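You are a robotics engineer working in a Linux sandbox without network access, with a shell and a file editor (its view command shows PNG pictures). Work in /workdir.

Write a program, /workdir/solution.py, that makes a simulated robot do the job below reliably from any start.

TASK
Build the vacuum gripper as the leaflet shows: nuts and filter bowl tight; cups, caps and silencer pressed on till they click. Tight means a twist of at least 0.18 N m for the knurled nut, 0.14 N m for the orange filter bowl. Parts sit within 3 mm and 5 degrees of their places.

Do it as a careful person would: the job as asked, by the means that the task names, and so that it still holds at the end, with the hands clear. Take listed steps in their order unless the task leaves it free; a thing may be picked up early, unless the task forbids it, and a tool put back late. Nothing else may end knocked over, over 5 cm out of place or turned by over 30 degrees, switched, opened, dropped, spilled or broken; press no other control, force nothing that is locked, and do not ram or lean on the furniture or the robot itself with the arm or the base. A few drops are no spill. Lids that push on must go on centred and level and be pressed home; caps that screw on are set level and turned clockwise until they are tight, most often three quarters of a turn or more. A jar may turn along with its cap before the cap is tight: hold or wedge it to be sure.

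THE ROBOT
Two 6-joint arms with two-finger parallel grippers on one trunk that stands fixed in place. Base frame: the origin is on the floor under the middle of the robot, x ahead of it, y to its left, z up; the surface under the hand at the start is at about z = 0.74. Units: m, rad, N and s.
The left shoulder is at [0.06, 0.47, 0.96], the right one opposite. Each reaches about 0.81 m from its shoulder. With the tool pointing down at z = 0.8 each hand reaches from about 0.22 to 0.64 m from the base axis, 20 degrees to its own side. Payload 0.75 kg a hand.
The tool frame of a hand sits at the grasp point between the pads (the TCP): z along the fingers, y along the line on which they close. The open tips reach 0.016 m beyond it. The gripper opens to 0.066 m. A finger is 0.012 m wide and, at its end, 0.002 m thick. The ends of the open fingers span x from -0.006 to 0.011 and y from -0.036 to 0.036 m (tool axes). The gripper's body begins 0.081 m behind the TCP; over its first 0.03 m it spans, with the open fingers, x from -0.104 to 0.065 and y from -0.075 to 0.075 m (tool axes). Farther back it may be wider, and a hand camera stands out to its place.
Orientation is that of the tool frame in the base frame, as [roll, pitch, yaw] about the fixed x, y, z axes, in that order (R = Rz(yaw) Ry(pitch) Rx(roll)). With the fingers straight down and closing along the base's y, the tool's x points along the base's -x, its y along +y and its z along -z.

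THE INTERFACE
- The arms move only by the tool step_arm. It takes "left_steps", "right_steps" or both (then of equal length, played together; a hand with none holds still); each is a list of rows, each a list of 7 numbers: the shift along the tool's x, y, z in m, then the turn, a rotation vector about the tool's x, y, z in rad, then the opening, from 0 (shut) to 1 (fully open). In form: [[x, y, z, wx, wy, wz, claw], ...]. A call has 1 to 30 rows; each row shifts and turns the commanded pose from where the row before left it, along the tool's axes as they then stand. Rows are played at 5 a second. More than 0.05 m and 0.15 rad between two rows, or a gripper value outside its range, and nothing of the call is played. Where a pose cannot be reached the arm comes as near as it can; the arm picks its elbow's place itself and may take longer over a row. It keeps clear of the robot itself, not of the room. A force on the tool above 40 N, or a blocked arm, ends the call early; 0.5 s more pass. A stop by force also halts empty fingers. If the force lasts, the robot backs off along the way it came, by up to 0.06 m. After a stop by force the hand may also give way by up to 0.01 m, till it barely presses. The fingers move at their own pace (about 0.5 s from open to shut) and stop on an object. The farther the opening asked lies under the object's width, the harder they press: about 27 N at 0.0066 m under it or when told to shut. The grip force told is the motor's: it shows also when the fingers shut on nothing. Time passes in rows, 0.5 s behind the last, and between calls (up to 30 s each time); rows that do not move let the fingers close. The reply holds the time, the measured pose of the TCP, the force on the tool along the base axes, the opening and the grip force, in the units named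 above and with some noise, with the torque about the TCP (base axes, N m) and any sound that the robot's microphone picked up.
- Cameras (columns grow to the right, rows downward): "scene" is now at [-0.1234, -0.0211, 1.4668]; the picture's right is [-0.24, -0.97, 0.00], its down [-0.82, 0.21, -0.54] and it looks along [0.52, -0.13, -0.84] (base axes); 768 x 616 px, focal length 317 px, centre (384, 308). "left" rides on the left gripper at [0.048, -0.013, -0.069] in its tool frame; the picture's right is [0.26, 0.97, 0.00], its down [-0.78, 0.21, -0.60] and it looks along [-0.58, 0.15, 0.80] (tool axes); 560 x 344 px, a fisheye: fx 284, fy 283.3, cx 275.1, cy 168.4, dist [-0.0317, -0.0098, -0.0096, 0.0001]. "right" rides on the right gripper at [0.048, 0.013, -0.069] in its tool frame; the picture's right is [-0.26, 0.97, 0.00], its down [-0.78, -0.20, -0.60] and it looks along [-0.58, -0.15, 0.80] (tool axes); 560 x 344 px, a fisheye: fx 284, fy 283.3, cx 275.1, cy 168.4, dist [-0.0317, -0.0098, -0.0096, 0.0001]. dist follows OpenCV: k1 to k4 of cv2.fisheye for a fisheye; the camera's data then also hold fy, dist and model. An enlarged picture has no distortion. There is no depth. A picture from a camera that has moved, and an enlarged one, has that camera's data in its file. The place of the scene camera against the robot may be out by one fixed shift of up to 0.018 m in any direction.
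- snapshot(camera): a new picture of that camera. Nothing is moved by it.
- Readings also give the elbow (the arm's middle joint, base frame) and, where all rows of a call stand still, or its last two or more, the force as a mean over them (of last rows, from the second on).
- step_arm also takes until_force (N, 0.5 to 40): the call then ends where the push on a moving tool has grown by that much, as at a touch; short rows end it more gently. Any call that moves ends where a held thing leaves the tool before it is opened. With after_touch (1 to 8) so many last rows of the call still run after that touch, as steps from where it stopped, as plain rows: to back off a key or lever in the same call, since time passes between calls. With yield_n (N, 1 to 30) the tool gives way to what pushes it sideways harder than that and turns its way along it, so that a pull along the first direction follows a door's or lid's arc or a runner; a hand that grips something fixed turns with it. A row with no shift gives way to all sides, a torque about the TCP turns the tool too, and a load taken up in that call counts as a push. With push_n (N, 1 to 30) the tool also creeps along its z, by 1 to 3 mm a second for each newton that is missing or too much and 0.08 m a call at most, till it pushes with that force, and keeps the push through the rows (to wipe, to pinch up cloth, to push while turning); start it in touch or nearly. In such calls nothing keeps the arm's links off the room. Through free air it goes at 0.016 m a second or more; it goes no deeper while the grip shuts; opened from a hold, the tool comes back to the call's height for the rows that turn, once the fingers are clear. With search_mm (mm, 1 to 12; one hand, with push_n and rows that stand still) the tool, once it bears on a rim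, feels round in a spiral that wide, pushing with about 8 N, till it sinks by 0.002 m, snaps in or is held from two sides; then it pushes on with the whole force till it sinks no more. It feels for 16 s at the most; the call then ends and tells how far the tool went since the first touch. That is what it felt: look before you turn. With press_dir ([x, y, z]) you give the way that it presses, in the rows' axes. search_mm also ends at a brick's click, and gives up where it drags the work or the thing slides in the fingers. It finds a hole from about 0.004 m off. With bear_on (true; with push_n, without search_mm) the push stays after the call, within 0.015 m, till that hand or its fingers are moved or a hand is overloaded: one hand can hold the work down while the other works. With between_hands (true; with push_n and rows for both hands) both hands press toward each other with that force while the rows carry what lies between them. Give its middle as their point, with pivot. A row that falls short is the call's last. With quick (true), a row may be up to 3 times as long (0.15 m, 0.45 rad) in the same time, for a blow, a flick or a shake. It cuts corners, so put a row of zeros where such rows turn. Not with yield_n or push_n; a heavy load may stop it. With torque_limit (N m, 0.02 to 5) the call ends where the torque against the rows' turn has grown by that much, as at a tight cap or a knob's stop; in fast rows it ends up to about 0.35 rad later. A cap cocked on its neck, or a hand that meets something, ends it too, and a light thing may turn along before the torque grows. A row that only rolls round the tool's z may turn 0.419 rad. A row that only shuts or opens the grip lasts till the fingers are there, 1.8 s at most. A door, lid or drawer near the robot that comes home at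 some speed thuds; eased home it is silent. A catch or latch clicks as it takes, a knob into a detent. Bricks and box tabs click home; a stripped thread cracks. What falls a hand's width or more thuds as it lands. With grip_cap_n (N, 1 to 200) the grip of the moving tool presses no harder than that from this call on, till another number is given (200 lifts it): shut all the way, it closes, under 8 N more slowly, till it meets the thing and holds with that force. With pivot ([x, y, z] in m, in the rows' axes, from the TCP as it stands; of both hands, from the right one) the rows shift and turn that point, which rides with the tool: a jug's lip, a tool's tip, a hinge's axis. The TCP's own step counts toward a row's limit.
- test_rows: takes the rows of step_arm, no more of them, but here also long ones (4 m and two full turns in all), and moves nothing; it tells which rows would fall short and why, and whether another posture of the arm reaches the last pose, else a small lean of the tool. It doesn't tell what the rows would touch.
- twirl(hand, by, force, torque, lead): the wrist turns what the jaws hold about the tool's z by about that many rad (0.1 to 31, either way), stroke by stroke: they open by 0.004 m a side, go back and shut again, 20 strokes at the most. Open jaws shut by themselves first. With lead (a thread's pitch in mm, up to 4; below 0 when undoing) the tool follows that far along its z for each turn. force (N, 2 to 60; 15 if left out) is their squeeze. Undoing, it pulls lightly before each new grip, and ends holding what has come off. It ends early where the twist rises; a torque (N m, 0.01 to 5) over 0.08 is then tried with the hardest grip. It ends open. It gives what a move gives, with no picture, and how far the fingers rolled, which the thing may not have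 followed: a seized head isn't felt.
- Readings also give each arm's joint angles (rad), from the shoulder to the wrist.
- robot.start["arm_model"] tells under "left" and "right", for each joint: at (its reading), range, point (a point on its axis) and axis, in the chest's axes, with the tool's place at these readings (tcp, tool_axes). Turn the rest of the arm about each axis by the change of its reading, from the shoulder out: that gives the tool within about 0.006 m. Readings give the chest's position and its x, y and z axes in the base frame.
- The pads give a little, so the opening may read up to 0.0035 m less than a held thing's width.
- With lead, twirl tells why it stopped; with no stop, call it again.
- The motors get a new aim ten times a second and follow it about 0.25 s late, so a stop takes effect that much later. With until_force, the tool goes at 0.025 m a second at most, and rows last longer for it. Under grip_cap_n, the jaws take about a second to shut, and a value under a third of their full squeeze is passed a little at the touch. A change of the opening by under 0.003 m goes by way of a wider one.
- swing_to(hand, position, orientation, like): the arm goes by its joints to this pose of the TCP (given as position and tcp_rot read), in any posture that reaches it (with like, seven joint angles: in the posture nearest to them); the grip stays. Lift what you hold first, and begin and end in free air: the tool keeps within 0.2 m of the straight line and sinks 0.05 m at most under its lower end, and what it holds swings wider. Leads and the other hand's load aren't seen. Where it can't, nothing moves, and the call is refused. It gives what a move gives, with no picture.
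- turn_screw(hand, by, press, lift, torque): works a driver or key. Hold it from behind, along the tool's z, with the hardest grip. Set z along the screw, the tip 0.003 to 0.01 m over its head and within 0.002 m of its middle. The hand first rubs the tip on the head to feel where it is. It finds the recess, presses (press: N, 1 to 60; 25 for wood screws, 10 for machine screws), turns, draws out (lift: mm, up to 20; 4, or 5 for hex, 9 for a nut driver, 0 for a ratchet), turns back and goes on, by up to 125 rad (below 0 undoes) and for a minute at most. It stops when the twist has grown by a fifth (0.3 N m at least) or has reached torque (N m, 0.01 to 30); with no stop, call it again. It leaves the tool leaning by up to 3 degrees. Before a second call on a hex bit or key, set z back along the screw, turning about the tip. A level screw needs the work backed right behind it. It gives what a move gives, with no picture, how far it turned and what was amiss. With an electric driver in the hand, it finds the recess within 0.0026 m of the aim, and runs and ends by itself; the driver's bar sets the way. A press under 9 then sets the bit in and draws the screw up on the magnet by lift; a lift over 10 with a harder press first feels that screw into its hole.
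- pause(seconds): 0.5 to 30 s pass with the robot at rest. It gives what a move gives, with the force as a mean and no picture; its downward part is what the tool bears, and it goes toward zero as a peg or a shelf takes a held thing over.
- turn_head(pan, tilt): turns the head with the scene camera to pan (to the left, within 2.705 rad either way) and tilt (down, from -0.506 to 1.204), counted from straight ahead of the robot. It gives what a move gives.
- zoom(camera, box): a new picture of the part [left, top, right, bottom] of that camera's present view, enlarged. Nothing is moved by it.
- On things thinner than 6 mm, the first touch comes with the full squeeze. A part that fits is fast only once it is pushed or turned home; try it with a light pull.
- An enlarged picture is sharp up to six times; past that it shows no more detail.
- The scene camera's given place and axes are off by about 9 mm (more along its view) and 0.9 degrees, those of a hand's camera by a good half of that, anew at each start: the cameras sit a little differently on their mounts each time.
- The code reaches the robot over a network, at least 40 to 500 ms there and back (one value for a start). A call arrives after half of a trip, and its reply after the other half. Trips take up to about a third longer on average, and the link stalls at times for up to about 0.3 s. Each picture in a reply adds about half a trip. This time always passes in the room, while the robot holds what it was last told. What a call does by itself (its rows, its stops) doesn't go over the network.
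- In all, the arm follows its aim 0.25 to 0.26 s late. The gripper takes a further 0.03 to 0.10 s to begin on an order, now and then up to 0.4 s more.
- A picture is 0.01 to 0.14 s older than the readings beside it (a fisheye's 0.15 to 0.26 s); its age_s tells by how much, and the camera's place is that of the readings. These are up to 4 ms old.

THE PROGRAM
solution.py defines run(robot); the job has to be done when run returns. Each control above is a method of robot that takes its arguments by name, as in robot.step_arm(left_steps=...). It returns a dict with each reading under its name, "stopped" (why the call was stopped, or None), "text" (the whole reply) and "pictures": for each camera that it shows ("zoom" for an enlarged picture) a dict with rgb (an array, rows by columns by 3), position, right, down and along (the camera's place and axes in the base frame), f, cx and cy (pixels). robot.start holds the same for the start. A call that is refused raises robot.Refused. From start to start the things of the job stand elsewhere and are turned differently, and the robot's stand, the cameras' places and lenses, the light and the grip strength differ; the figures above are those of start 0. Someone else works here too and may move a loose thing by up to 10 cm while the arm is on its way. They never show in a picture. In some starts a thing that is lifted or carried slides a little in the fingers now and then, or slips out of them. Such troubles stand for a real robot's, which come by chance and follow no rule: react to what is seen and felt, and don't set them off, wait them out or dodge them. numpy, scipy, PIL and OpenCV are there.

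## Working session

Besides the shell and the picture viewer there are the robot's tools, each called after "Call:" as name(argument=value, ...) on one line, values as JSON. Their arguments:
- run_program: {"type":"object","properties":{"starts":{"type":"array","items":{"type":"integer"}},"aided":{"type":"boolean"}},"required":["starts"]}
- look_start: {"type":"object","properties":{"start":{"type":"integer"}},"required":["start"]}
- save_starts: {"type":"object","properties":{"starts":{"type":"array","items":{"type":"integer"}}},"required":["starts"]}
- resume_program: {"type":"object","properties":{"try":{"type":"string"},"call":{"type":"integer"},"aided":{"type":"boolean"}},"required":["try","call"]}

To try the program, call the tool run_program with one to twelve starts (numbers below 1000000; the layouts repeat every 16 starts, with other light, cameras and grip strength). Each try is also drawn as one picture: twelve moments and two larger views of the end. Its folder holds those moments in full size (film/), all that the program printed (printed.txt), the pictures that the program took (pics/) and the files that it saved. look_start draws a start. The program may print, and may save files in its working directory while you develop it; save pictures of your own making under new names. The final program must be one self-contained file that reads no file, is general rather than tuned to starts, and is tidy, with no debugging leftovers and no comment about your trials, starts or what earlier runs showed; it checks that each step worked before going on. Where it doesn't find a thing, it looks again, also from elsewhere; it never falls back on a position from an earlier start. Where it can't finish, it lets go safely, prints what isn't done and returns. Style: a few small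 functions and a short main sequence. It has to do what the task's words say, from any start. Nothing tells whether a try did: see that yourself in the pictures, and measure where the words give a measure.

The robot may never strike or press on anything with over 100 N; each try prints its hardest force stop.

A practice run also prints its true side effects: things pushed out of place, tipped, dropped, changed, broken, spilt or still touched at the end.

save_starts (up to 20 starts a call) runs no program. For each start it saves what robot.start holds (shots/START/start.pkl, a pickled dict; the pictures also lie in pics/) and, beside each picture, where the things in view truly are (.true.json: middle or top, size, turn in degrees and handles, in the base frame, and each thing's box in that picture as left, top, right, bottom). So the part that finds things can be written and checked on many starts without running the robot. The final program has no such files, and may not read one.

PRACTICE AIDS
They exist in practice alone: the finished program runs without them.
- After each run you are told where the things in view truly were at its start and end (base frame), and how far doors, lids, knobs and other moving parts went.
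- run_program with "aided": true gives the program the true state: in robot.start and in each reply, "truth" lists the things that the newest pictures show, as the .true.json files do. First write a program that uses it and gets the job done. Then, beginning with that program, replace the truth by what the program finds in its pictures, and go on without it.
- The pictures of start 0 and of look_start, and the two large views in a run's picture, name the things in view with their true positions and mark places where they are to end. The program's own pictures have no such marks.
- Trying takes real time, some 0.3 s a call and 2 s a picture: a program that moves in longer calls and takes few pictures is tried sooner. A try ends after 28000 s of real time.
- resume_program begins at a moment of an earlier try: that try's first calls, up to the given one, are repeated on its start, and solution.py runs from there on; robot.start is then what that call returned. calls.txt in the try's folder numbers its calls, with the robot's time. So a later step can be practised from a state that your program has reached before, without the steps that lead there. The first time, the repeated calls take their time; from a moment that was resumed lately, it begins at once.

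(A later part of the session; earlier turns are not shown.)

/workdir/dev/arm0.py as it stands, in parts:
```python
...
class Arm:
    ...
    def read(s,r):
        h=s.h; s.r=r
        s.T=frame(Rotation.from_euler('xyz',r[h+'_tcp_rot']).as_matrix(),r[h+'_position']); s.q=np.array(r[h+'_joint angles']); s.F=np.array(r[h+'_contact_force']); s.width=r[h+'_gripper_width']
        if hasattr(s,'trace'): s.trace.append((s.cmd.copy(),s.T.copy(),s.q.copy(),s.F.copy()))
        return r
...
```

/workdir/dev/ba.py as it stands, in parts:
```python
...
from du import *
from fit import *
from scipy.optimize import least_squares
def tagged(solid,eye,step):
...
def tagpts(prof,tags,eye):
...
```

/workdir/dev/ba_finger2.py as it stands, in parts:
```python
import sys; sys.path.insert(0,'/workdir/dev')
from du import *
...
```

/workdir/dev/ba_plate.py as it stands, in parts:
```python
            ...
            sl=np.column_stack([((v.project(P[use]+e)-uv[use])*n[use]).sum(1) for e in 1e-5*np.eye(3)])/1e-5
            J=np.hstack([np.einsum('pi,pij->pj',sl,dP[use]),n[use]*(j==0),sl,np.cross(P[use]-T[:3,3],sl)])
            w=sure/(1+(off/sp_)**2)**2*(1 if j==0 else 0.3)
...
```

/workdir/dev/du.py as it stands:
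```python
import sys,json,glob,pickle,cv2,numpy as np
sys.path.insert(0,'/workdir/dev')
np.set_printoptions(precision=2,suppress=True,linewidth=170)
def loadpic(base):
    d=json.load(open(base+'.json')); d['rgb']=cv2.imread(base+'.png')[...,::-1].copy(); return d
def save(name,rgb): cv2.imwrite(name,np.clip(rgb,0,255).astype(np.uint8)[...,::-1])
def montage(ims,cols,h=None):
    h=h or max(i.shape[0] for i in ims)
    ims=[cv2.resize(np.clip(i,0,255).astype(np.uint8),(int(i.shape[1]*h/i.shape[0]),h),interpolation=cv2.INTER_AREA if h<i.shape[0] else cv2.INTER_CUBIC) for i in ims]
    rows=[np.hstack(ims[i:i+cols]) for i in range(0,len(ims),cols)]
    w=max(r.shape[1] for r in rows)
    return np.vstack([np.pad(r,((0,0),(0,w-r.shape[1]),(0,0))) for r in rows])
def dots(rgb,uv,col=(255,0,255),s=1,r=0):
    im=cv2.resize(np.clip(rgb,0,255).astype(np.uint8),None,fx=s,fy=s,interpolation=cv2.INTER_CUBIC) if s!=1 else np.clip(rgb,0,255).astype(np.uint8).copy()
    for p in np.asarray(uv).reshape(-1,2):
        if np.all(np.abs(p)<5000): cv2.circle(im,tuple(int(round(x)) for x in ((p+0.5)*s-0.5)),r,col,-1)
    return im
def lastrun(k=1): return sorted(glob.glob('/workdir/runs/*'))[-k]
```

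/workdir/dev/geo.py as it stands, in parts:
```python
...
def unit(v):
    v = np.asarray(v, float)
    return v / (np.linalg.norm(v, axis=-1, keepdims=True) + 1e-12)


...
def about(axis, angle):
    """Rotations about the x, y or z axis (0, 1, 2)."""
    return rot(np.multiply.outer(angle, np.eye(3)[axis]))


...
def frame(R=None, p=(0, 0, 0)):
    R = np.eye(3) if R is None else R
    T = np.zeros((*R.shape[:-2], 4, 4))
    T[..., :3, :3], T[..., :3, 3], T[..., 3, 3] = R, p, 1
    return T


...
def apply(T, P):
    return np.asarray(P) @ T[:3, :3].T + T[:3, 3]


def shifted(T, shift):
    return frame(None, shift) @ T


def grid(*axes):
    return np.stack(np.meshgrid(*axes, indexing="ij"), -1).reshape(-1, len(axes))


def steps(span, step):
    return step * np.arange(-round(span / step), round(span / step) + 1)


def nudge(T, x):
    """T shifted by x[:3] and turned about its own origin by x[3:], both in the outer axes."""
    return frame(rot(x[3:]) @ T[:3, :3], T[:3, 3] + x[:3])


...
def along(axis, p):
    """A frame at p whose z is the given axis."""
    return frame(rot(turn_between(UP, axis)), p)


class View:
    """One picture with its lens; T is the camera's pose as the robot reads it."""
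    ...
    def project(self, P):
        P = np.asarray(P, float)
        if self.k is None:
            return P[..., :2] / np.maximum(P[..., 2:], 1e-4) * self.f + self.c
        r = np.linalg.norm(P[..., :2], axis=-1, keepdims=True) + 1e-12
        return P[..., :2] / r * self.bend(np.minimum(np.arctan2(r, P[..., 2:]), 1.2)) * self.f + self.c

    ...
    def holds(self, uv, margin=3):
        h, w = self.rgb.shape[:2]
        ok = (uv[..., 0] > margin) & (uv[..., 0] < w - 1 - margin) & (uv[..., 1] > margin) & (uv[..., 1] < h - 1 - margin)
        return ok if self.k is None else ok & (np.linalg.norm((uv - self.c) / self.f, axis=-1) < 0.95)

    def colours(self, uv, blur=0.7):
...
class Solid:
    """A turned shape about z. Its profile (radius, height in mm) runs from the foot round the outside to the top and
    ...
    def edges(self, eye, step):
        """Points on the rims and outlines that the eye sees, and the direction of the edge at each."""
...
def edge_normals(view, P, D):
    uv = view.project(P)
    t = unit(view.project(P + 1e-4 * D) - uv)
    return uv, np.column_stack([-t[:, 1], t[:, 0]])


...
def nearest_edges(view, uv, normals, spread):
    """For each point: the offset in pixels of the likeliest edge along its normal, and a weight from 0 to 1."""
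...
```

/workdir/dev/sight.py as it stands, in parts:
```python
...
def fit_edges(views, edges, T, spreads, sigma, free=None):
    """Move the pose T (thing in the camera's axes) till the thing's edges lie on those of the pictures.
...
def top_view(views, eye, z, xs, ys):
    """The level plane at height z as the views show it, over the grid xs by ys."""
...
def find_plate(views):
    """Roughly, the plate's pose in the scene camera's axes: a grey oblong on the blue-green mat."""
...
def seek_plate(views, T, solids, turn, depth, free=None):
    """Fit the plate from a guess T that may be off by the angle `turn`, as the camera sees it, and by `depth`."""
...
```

View /tmp/a.png

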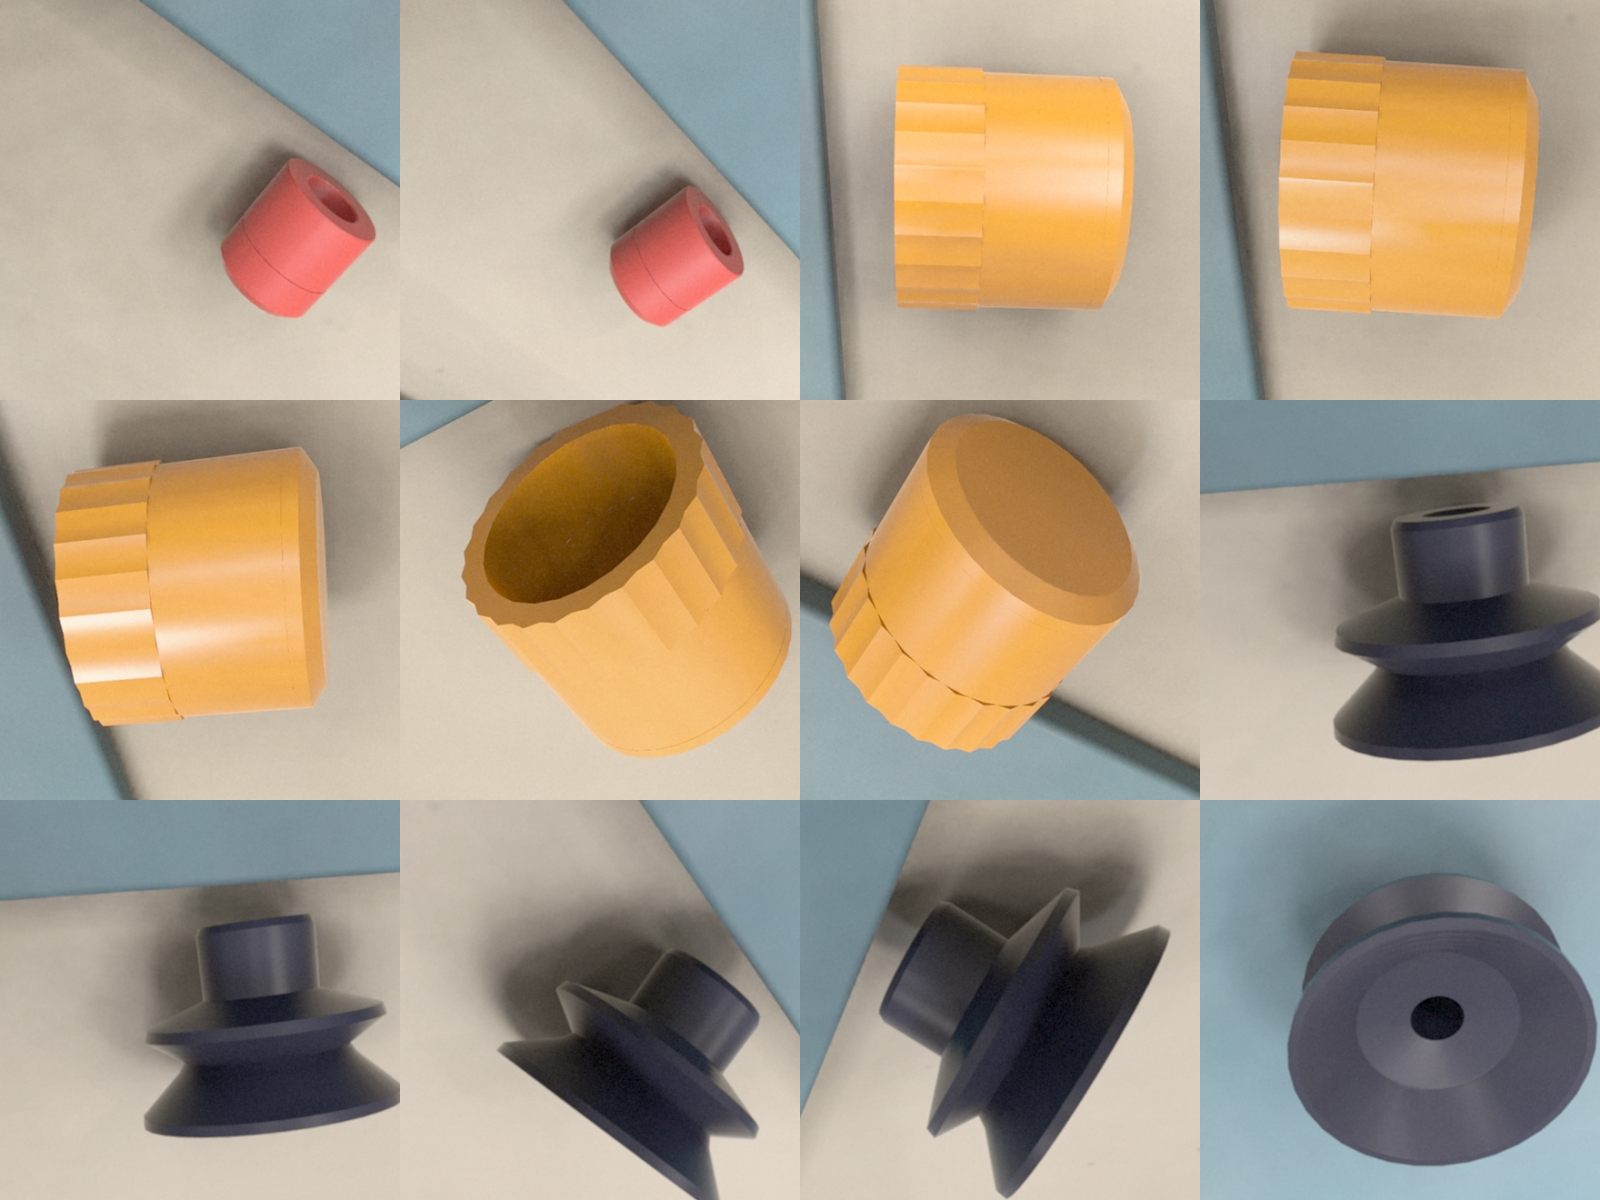

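```bash
cd /workdir/dev && sed -i 's/^from fit import \*/from arm import */' ba.py && cat > ba_parts.py <<'E'
import sys,time; sys.path.insert(0,'/workdir/dev')
from ba import *
G={'spacer':([(5.3,0),(9.5,0),(9.5,15.4),(8.9,16),(5.7,16),(5.3,15.5),(5.3,0.01)],(0,6)),
 'nut':([(5.2,0),(13.1,0),(13.1,12),(5.2,12),(5.2,0.01)],(0,)),
 'cartridge':([(0,0),(6,0),(7,1),(7,25),(6,26),(0,26)],(1,)),
 'bowl':([(13.8,0),(17.2,0),(17.2,12),(17,12.01),(17,30.5),(14,33),(0,33),(0,30),(13.8,30),(13.8,0.01)],(3,8,9)),
 'cap':([(4.3,0),(8,0),(8,14.5),(6.5,16),(0,16),(0,10),(4,10),(4,0.4)],(6,7)),
 'cup':([(3.8,0),(8.2,0),(9,0.8),(9,10),(18,13.5),(18,14.7),(12,18),(20,24.8),(20,26),(19,26),(11,19.5),(3.5,16),(3.5,0.4)],(12,)),
 'silencer':([(0,0),(3.7,0),(3.7,8),(7,8),(8,9),(8,34.5),(6.5,36),(0,36)],(2,3))}
C=[]
for s in (12,10,9,6):
    for c in pickle.load(open(f'/workdir/runs/015_start{s}/D.pkl','rb'))['close']: C.append(c)
ims=[]
for name,(prof,faint) in G.items():
    if sys.argv[1:] and name not in sys.argv[1:]: continue
    prof=np.array(prof,float); S=Solid(prof,faint); items=[]
    for t,eye,v,z,mount,p in C:
        if name not in t['name']: continue
        best=(-1,)
        for yaw in (np.arange(0,2*np.pi,0.15) if t['tilt']>1 else [0]):
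            R=about(2,yaw)@about(1,np.radians(t['tilt'])); T=inv(eye)@frame(R,p-R@S.middle)
            P,D=S.edges(inv(T)[:3,3],0.0012); P,D=apply(T,P),D@T[:3,:3].T
            sh=grid(steps(.014,.0005),steps(.014,.0005),[0])@along(unit(T[:3,3]),0)[:3,:3].T
            uv,n=edge_normals(z,P,D); uv=z.project(P+sh[:,None])
            sc=np.tanh(np.linalg.norm(z.colours(uv+2*n,2.5)-z.colours(uv-2*n,2.5),axis=2)/25).mean(1)
            if sc.max()>best[0]: best=(sc.max(),shifted(T,sh[sc.argmax()]))
        T,share,_=fit_edges([z],lambda e:S.edges(e,0.0004),best[1],[8,6,4,3,3,2],[.003]*3+[.005 if t['tilt']<1 else .1]*3)
        items.append([z,T,best[1],t['tilt'],share])
    x=prof.copy(); free=np.ones(x.shape,bool); free[x[:,0]==0,0]=False; free[(x[:,1]<0.02)|(x[:,1]==x[:,1].max()),1]=False
    for i in faint: free[i]=False
    for spread in (5,5,4,4,3,3,3,2,2,2,2):
        S=Solid(x,faint); n0=x.size; H=np.zeros((n0+6*len(items),)*2); b=np.zeros(len(H))
        for k,(z,T,T0,tilt,_) in enumerate(items):
            e=inv(T)[:3,3]; tags=tagged(S,e,0.0004)
            def pts(x):
                P,D,_=tagpts(x*MM,tags,e); return apply(T,P),D@T[:3,:3].T
            P,D=pts(x); dP=np.stack([(pts(x+0.01*d.reshape(x.shape))[0]-P)/.01 for d in np.eye(n0)],-1)
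            uv,n=edge_normals(z,P,D); use=z.holds(uv,10); off,sure=nearest_edges(z,uv[use],n[use],spread)
            sl=np.column_stack([((z.project(P[use]+d)-uv[use])*n[use]).sum(1) for d in 1e-5*np.eye(3)])/1e-5
            J=np.hstack([np.einsum('pi,pij->pj',sl,dP[use]),sl,np.cross(P[use]-T[:3,3],sl)]); w=sure/(1+(off/spread)**2)**2/20
            idx=np.r_[np.arange(n0),n0+6*k+np.arange(6)]; H[np.ix_(idx,idx)]+=J.T@(J*w[:,None]); b[idx]+=J.T@(w*off)
            W=1/np.array([.002]*3+[.005 if tilt<1 else .1]*3)**2; j=idx[n0:]; H[j,j]+=W; b[j]+=W*gap(T,T0)
            items[k][4]=np.mean((np.abs(off)<2)*sure)
        i=np.arange(n0); H[i,i]+=np.where(free.ravel(),10,1e9); d=np.linalg.solve(H,b); x=x+d[:n0].reshape(x.shape)
        for k,it in enumerate(items): it[1]=nudge(it[1],d[n0+6*k:][:6])
    print(name,[tuple(map(float,np.round(p,2))) for p in x],'share',np.array([it[4] for it in items]),'depth',np.array([np.linalg.norm(it[1][:3,3])-np.linalg.norm(it[2][:3,3]) for it in items])*1000)
    S=Solid(x,faint); pick=[items[1]]+[it for it in items if it[3]>1][-2:]
    for z,T,*_ in pick:
        uv=z.project(apply(T,S.edges(inv(T)[:3,3],0.0007)[0])); c=np.clip(uv.mean(0).astype(int),200,360)
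        ims.append(dots(255*(z.rgb/255)**.7,uv,(0,255,0),r=1)[c[1]-200:c[1]+200,c[0]-200:c[0]+200])
save('/tmp/a.png',montage(ims,5,360))
E
time python3 ba_parts.py
```

```text
spacer [(5.3, 0.0), (9.45, 0.0), (9.07, 14.57), (9.04, 16.0), (5.78, 16.0), (5.98, 14.36), (5.3, 0.01)] share [0.89 0.83 0.82 0.98 0.85 0.85 0.95 0.89 0.83 0.93 0.89 0.88] depth [ 0.17 -0.55 -0.83  3.47  0.07 -1.26  1.61  2.46  2.11  0.97 -1.23 -0.93]
nut [(5.2, 0.0), (12.9, 0.0), (13.27, 12.0), (5.2, 12.0), (6.65, 0.01)] share [0.84 0.72 0.67 0.72 0.73 0.72 0.74 0.91 0.74 0.72 0.85 0.76 0.76 0.91 0.73 0.71] depth [ 0.34  0.24  0.55 -0.68 -0.93 -1.63  0.1  -1.26 -0.72 -0.71  0.98  1.74  2.23  0.35  0.06 -0.13]
cartridge [(0.0, 0.0), (6.0, 0.0), (6.97, 2.08), (6.97, 26.0), (6.97, 26.0), (0.0, 26.0)] share [1.   0.99 0.98 1.   1.   0.96 0.99 0.93 0.93 0.99 0.99 0.98] depth [ 0.74  0.35  0.33  2.16 -0.83 -2.12  1.31  1.75  1.99 -0.12 -1.75 -1.98]
bowl [(13.98, -0.0), (17.39, 0.0), (17.45, 12.03), (17.0, 12.01), (17.02, 30.98), (14.0, 33.0), (0.0, 33.0), (0.0, 30.0), (13.8, 30.0), (13.8, 0.01)] share [0.87 0.82 0.74 0.85 0.89 0.87 0.81 0.89 0.89 0.85 0.74 1.   0.88 0.77] depth [ 0.43  0.42  0.34  2.73 -0.96 -2.41 -1.59 -1.29 -0.23 -0.75 -0.68 -0.24 -0.84 -1.74]
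cap [(4.45, -0.0), (7.93, -0.0), (7.92, 14.54), (6.44, 16.0), (0.0, 16.0), (0.0, 10.0), (4.0, 10.0), (4.0, 0.4)] share [0.99 0.9  0.91 0.88 0.89 0.91 0.93 0.94 0.96 0.89 0.92 0.98 0.94 0.93] depth [-2.29 -2.67 -3.15 -1.76  0.04  0.32 -1.88 -2.88 -0.81  0.25  0.03 -1.02 -1.84 -2.03]
cup [(4.26, -0.0), (7.97, -0.0), (8.09, -0.03), (8.73, 9.46), (18.1, 13.99), (18.1, 13.98), (12.43, 17.59), (20.11, 26.0), (20.11, 26.0), (18.85, 26.0), (11.05, 19.51), (3.65, 17.98), (3.5, 0.4)] share [0.83 0.76 0.88 0.85 0.9  0.8  0.84 0.74 0.57 0.66 0.67 0.74 0.63] depth [ 0.78  0.68 -0.5  -0.93  1.47  2.19 -1.3  -2.79 -4.32 -4.91 -4.65  1.59 -8.1 ]
silencer [(0.0, 0.0), (3.7, 0.0), (3.7, 8.0), (7.0, 8.0), (8.03, 9.42), (8.04, 33.74), (6.55, 36.0), (0.0, 36.0)] share [0.81 0.9 ] depth [ 0.32 -0.04]
real	0m43.936s
user	0m47.651s
sys	0m4.038s
```

View /tmp/a.png

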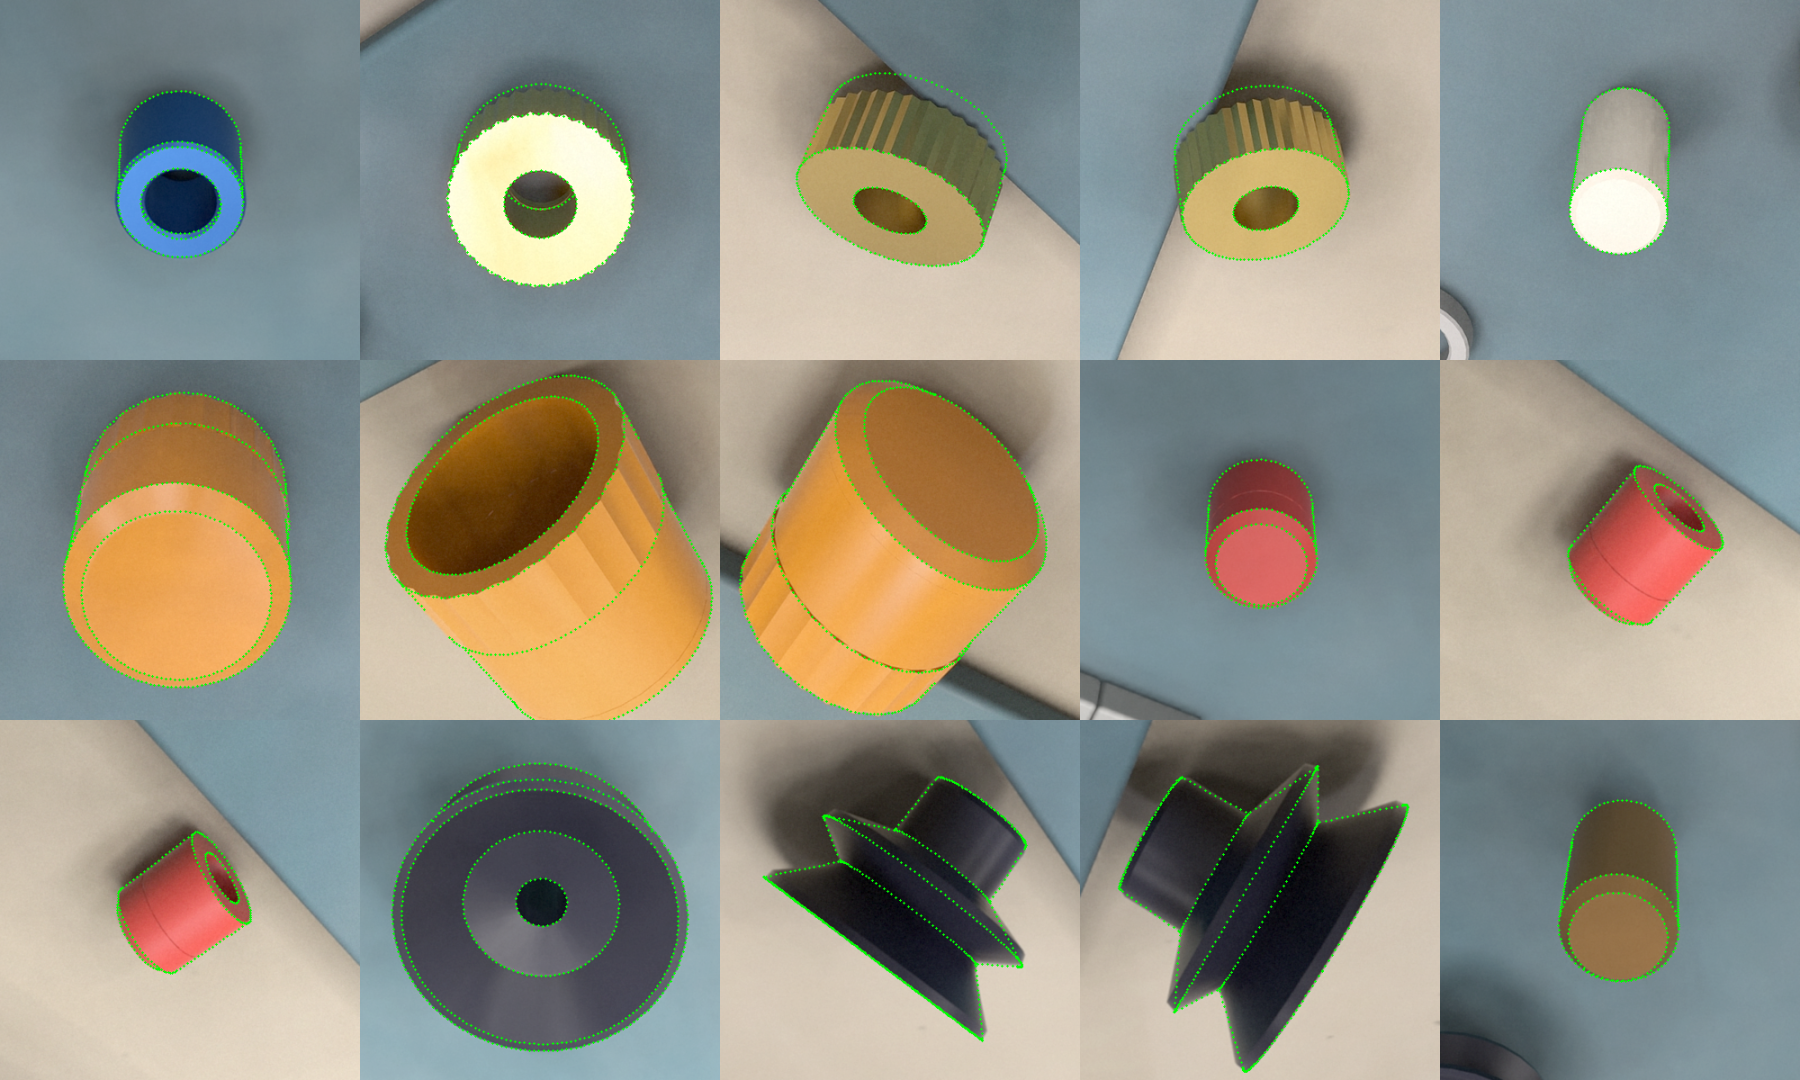

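```bash
cd /workdir/dev && python3 - <<'E'
s=open('ba_parts.py').read()
a=s.index("G={"); b=s.index("C=[]")
s=s[:a]+"""G={'spacer':([(5.3,0),(9.4,0),(9.4,15.6),(9.0,16),(5.8,16),(5.3,15.5),(5.3,0.01)],(0,2,5,6)),
 'nut':([(5.2,0),(8,0),(8,3),(13.1,3),(13.1,12),(5.2,12),(5.2,0.01)],(0,1,2,6)),
 'cartridge':([(0,0),(6,0),(7,1),(7,25),(6,26),(0,26)],(1,4)),
 'cup':([(4.2,0),(8,0),(8.7,0.7),(8.7,9.5),(18.1,13.3),(18.1,14.5),(12.4,17.6),(20,24.8),(20,26),(18.9,26),(11,19.5),(3.65,18),(3.65,0.4)],(1,9,12))}
"""+s[b:]
s=s.replace("for spread in (5,5,4,4,3,3,3,2,2,2,2):","for spread in (3,3,2,2,2,1.5,1.5,1.5):")
s=s.replace("[.003]*3+[.005 if t['tilt']<1 else .1]*3)","[.006]*3+[.005 if t['tilt']<1 else .1]*3)").replace("np.array([.002]*3","np.array([.002 if tilt<1 else .01]*3")
s=s.replace("save('/tmp/a.png',montage(ims,5,360))","save('/tmp/a.png',montage(ims,4,400))")
open('ba_parts.py','w').write(s)
E
time python3 ba_parts.py
```

```text
spacer [(5.3, 0.0), (9.39, 0.0), (9.4, 15.6), (8.97, 16.0), (5.73, 16.0), (5.3, 15.5), (5.3, 0.01)] share [0.83 0.87 0.9  0.98 0.9  0.91 0.93 0.98 0.92 0.92 0.96 0.95] depth [-1.09 -1.48 -1.65  2.06 -0.94 -2.17  0.26  1.54  1.4  -0.47 -2.18 -1.82]
nut [(5.2, 0.0), (8.0, 0.0), (8.0, 3.0), (13.32, 3.17), (13.23, 12.0), (5.18, 12.0), (5.2, 0.01)] share [0.85 0.79 0.79 0.86 0.94 0.92 0.95 0.83 0.77 0.89 0.87 0.84 0.91 0.89 0.76 0.81] depth [ 0.15 -0.16 -1.07 -1.41 -1.55 -2.03 -2.27 -1.6  -0.86 -1.31  0.82  1.27  1.47 -0.04 -0.25 -0.67]
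cartridge [(0.0, 0.0), (6.0, 0.0), (7.01, 0.89), (7.01, 24.94), (6.0, 26.0), (0.0, 26.0)] share [1.   0.98 0.97 0.99 0.99 0.95 0.98 0.91 0.89 0.99 0.99 0.97] depth [ 0.5   0.23  0.26  1.82 -0.88 -2.12  1.03  1.49  1.8  -0.34 -1.76 -2.  ]
cup [(4.24, -0.0), (8.0, 0.0), (8.61, 0.66), (8.65, 9.42), (17.73, 12.84), (18.05, 13.95), (12.01, 17.72), (19.85, 24.52), (20.07, 26.0), (18.9, 26.0), (11.03, 19.53), (3.64, 18.0), (3.65, 0.4)] share [0.78 0.77 0.82 0.85 0.83 0.8  0.74 0.77 0.63 0.58 0.52 0.53 0.32] depth [ 0.54  0.45 -0.76 -1.17  1.2   1.96 -1.55 -3.06 -4.51 -4.93 -4.26 -0.93 -7.93]
real	0m21.528s
user	0m23.082s
sys	0m2.329s
```

View /tmp/a.png

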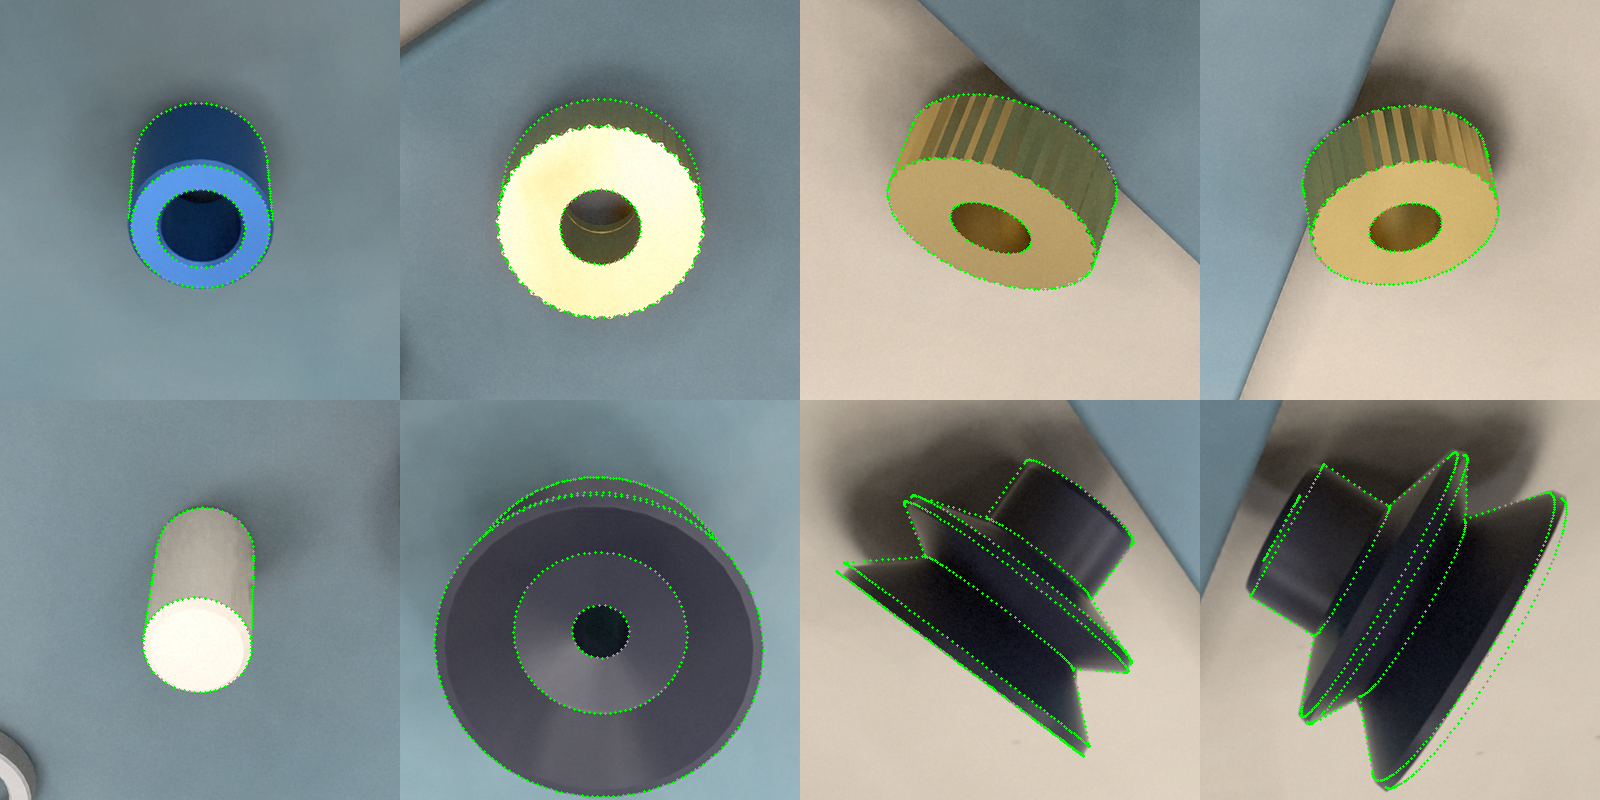

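```bash
cd /workdir/dev && cat > /tmp/t.py <<'E'
import sys,time; sys.path.insert(0,'/workdir/dev')
from du import *
from arm import *
out={}; tops=[]
for s in (0,1,2,6,10,12):
    D=pickle.load(open(f'/workdir/runs/009_start{s}/D.pkl','rb')); v=View(D['scene']); Z=[View(z) for z in D['z']]
    T=find_plate([v]); Z2=sorted(Z,key=lambda z:np.linalg.norm(z.project(T[:3,3])-z.c))
    T,sh,_=seek_plate(Z2[:4],T,FITTINGS,0.015,0.025)
    W=v.T@T; plate=frame(rot([0,0,np.arctan2(W[1,0],W[0,0])]),[*W[:2,3],PLATE_TOP]); eye=plate@inv(T); print(s,sh,plate[:3,3],np.degrees(np.arctan2(W[1,0],W[0,0])))
    out[s]=(plate,eye)
    im=top_view(Z,inv(plate)@eye,-0.016,np.arange(-.5,.5,.0005),np.arange(.3,-.26,-.0005)).transpose(1,0,2); tops.append(im)
pickle.dump(out,open('/workdir/dev/plates009.pkl','wb'))
med=np.median([t/np.median(t[700:900,300:1700],axis=(0,1))*[70,110,120] for t in tops],axis=0)
for x in range(0,2000,100): cv2.putText(med,str(x//2-500),(x,20),0,0.5,(255,255,0),1); med[:8,x]=255
for y in range(0,1120,100): cv2.putText(med,str(300-y//2),(0,y),0,0.5,(255,255,0),1); med[y,:8]=255
save('/tmp/a.png',med); np.save('/tmp/med.npy',med)
save('/tmp/b.png',montage(tops,2,500))
E
python3 /tmp/t.py
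```

```text
0 0.095106244 [ 0.52 -0.13  0.76] -88.60525306349635
1 0.22161013 [ 0.55 -0.04  0.76] -87.95402290689259
2 0.87515634 [ 0.47 -0.09  0.76] -90.72901614729476
6 0.23269525 [ 0.51 -0.07  0.76] -88.50958520612025
10 0.8363366 [ 0.49 -0.09  0.76] -89.79343814721575
12 0.17493519 [ 0.52 -0.07  0.76] -88.09170689164918
```

View /tmp/a.png

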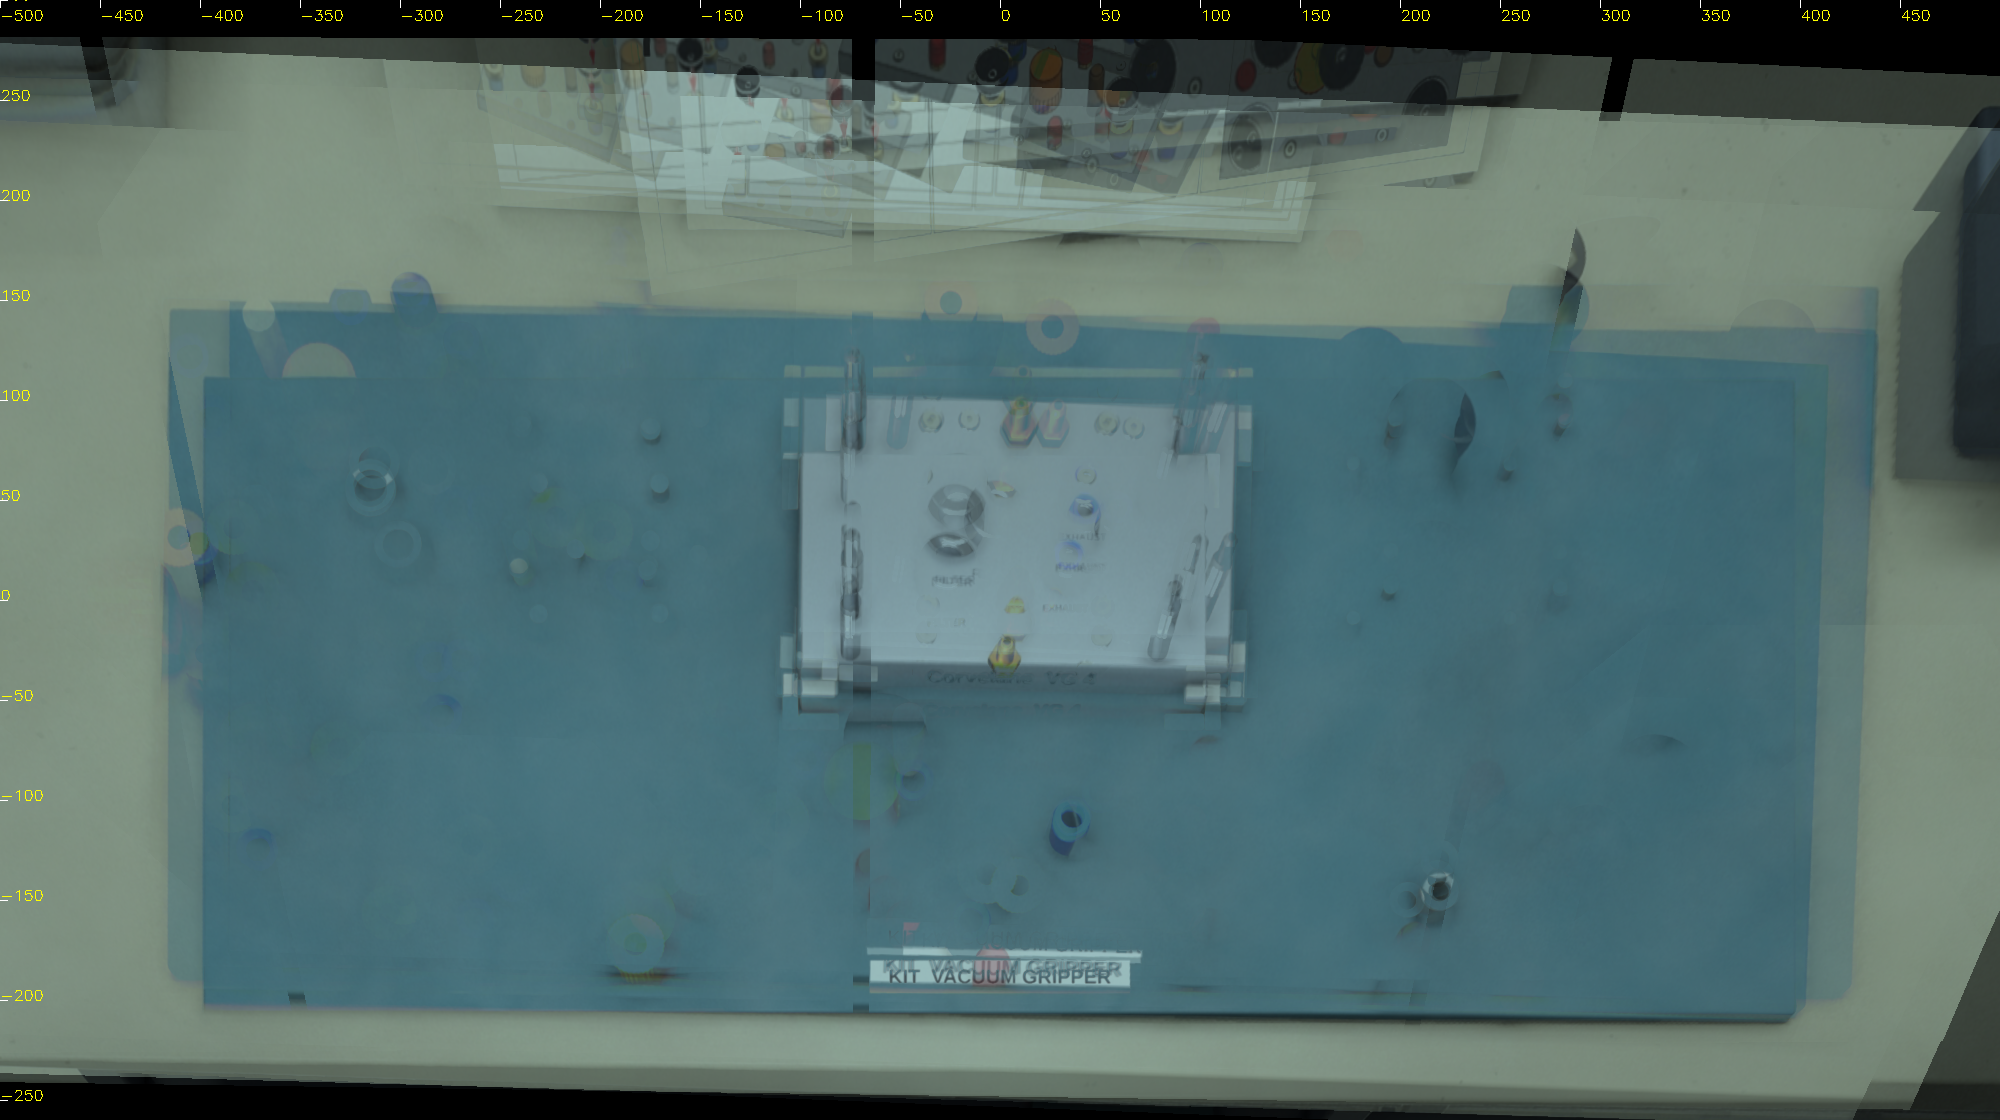

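View /tmp/b.png

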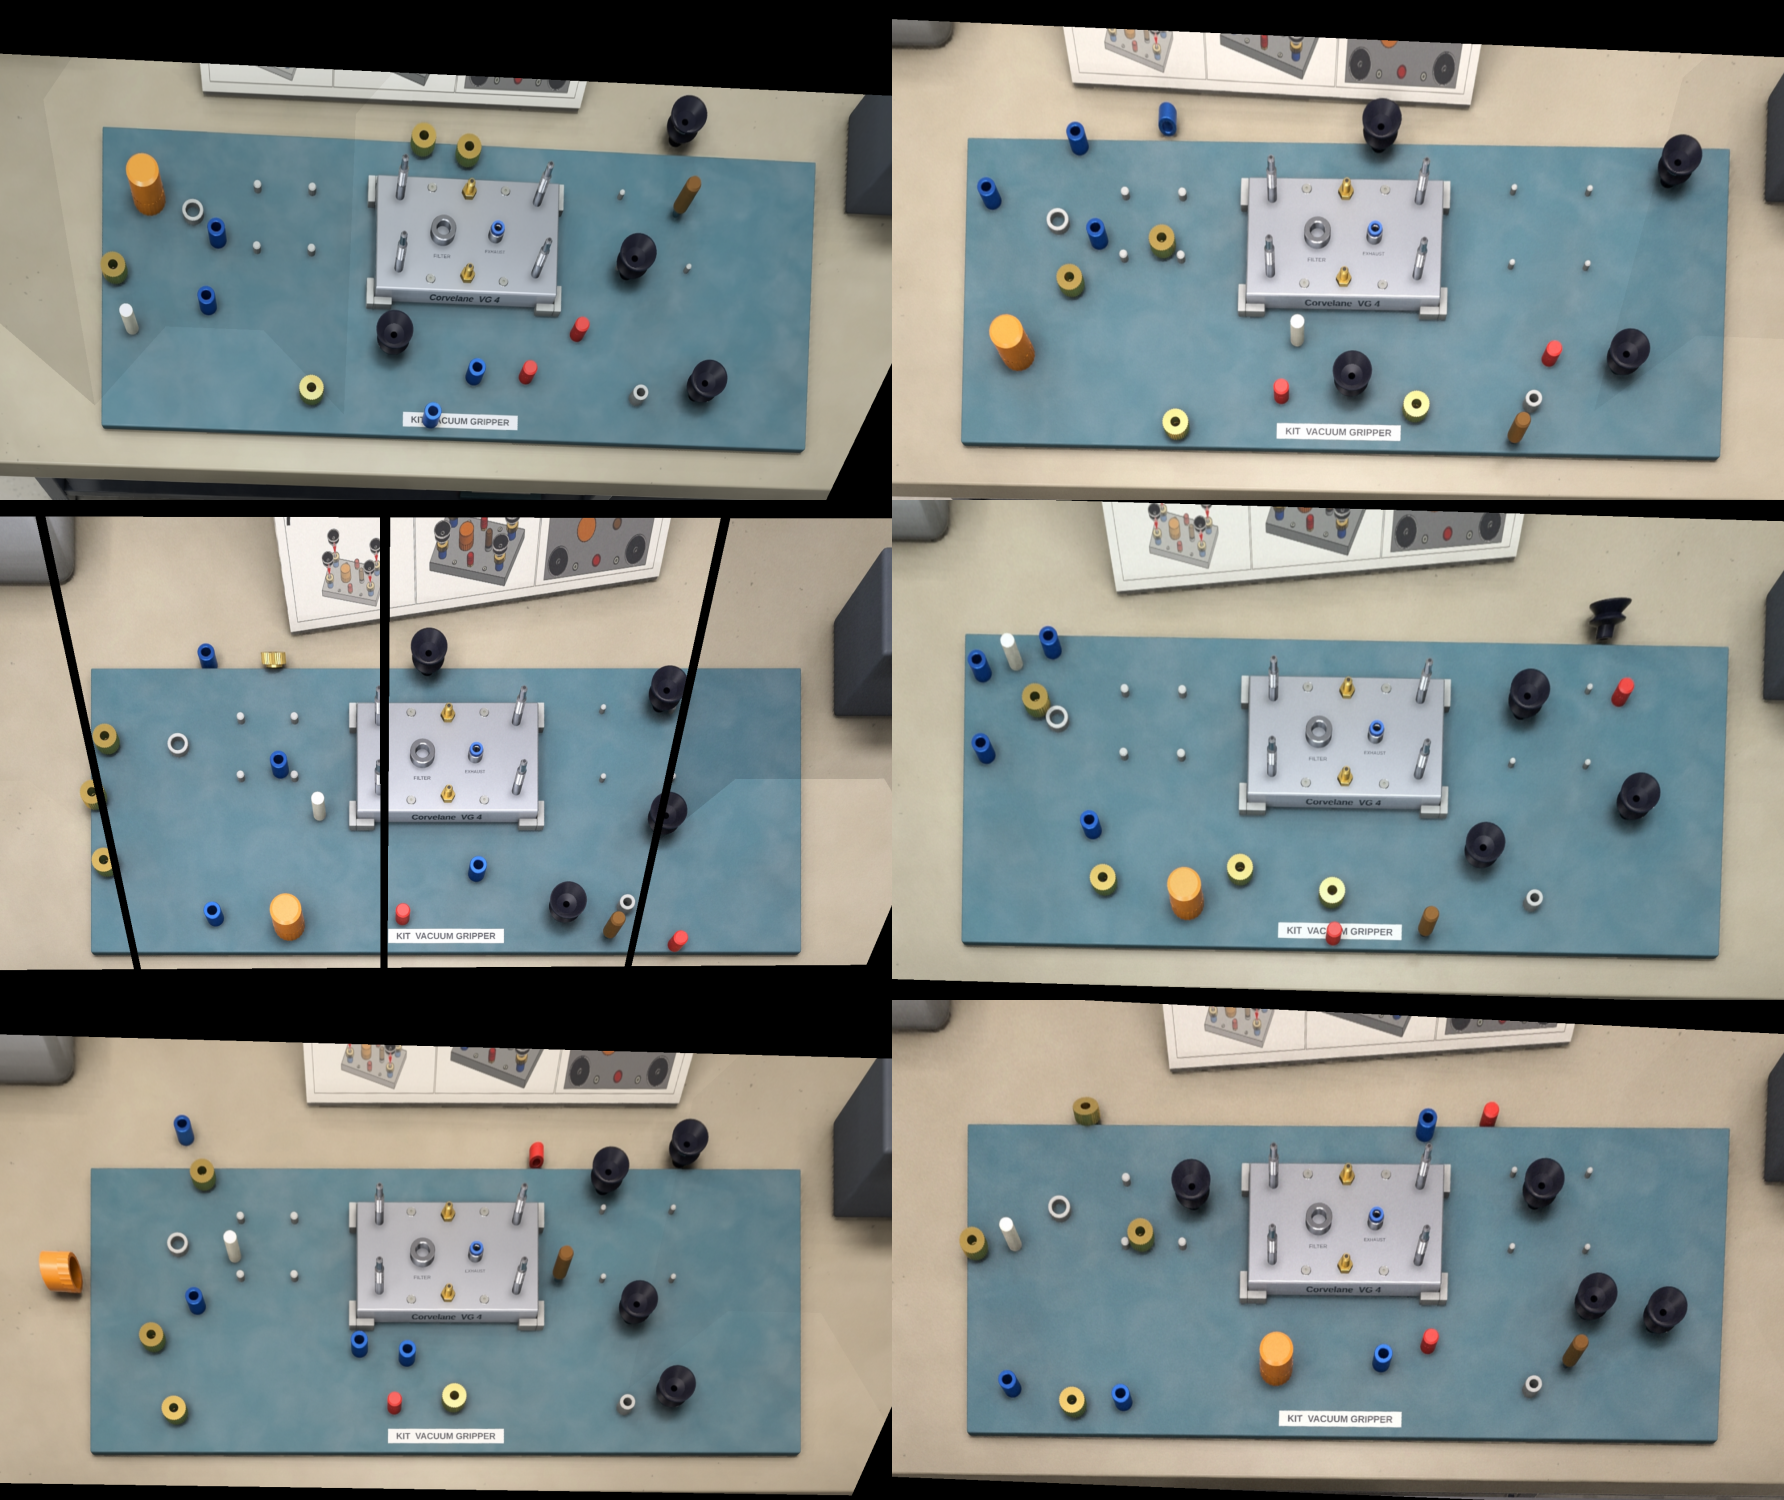

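```bash
cd /workdir/dev && cat > /tmp/t.py <<'E'
import sys,time; sys.path.insert(0,'/workdir/dev')
from du import *
from arm import *
out={}; DD={}
for s in (0,1,2,6,10,12):
    D=DD[s]=pickle.load(open(f'/workdir/runs/009_start{s}/D.pkl','rb')); v=View(D['scene']); Z=D['Z']=[View(z) for z in D['z']]
    T=find_plate([v]); T,sh0,_=seek_plate([v],T,FITTINGS,0.015,0.025)
    best=max((seek_plate([z]+[y for y in Z if y is not z],T,FITTINGS,0.015,0.025) for z in sorted(Z,key=lambda z:np.linalg.norm(z.project(T[:3,3])-z.c))[:3]),key=lambda f:f[1]); T,sh,_=best
    W=v.T@T; plate=frame(rot([0,0,np.arctan2(W[1,0],W[0,0])]),[*W[:2,3],PLATE_TOP]); eye=plate@inv(T); print(s,sh0,sh,plate[:3,3],np.degrees(np.arctan2(W[1,0],W[0,0])))
    out[s]=(plate,eye)
pickle.dump(out,open('/workdir/dev/plates009.pkl','wb'))
ims=[]
plate,eye=out[10]; Z=DD[10]['Z']
for x,y in [(-230,55),(-170,55),(-170,-10),(-300,25),(175,65),(255,-10),(205,-150),(-105,-60),(105,62),(-400,110),(400,-210),(400,110)]:
    im=top_view(Z,inv(plate)@eye,-0.016,(x+np.arange(-20,20,.1))*MM,(y+np.arange(25,-15,-.1))*MM).transpose(1,0,2).copy()
    for k in range(0,400,50): im[k,:8]=im[:8,k]=255
    im[250,190:210]=im[240:260,200]=(255,0,0); cv2.putText(im,f'{x},{y}',(20,30),0,.7,(255,255,0),2); ims.append(im)
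save('/tmp/a.png',montage(ims,4,330))
E
python3 /tmp/t.py
```

```text
0 0.6926895 0.8710885 [ 0.54 -0.15  0.76] -89.42725554345972
1 0.78072804 0.84909564 [ 0.52 -0.04  0.76] -89.47026541337728
2 0.85287136 0.8690613 [ 0.47 -0.09  0.76] -90.73574090639269
6 0.63215333 0.8470468 [ 0.49 -0.07  0.76] -89.67631238150878
10 0.68042153 0.8339955 [ 0.48 -0.09  0.76] -89.82832814337829
12 0.8089295 0.8510185 [ 0.51 -0.07  0.76] -89.11074554205328
```

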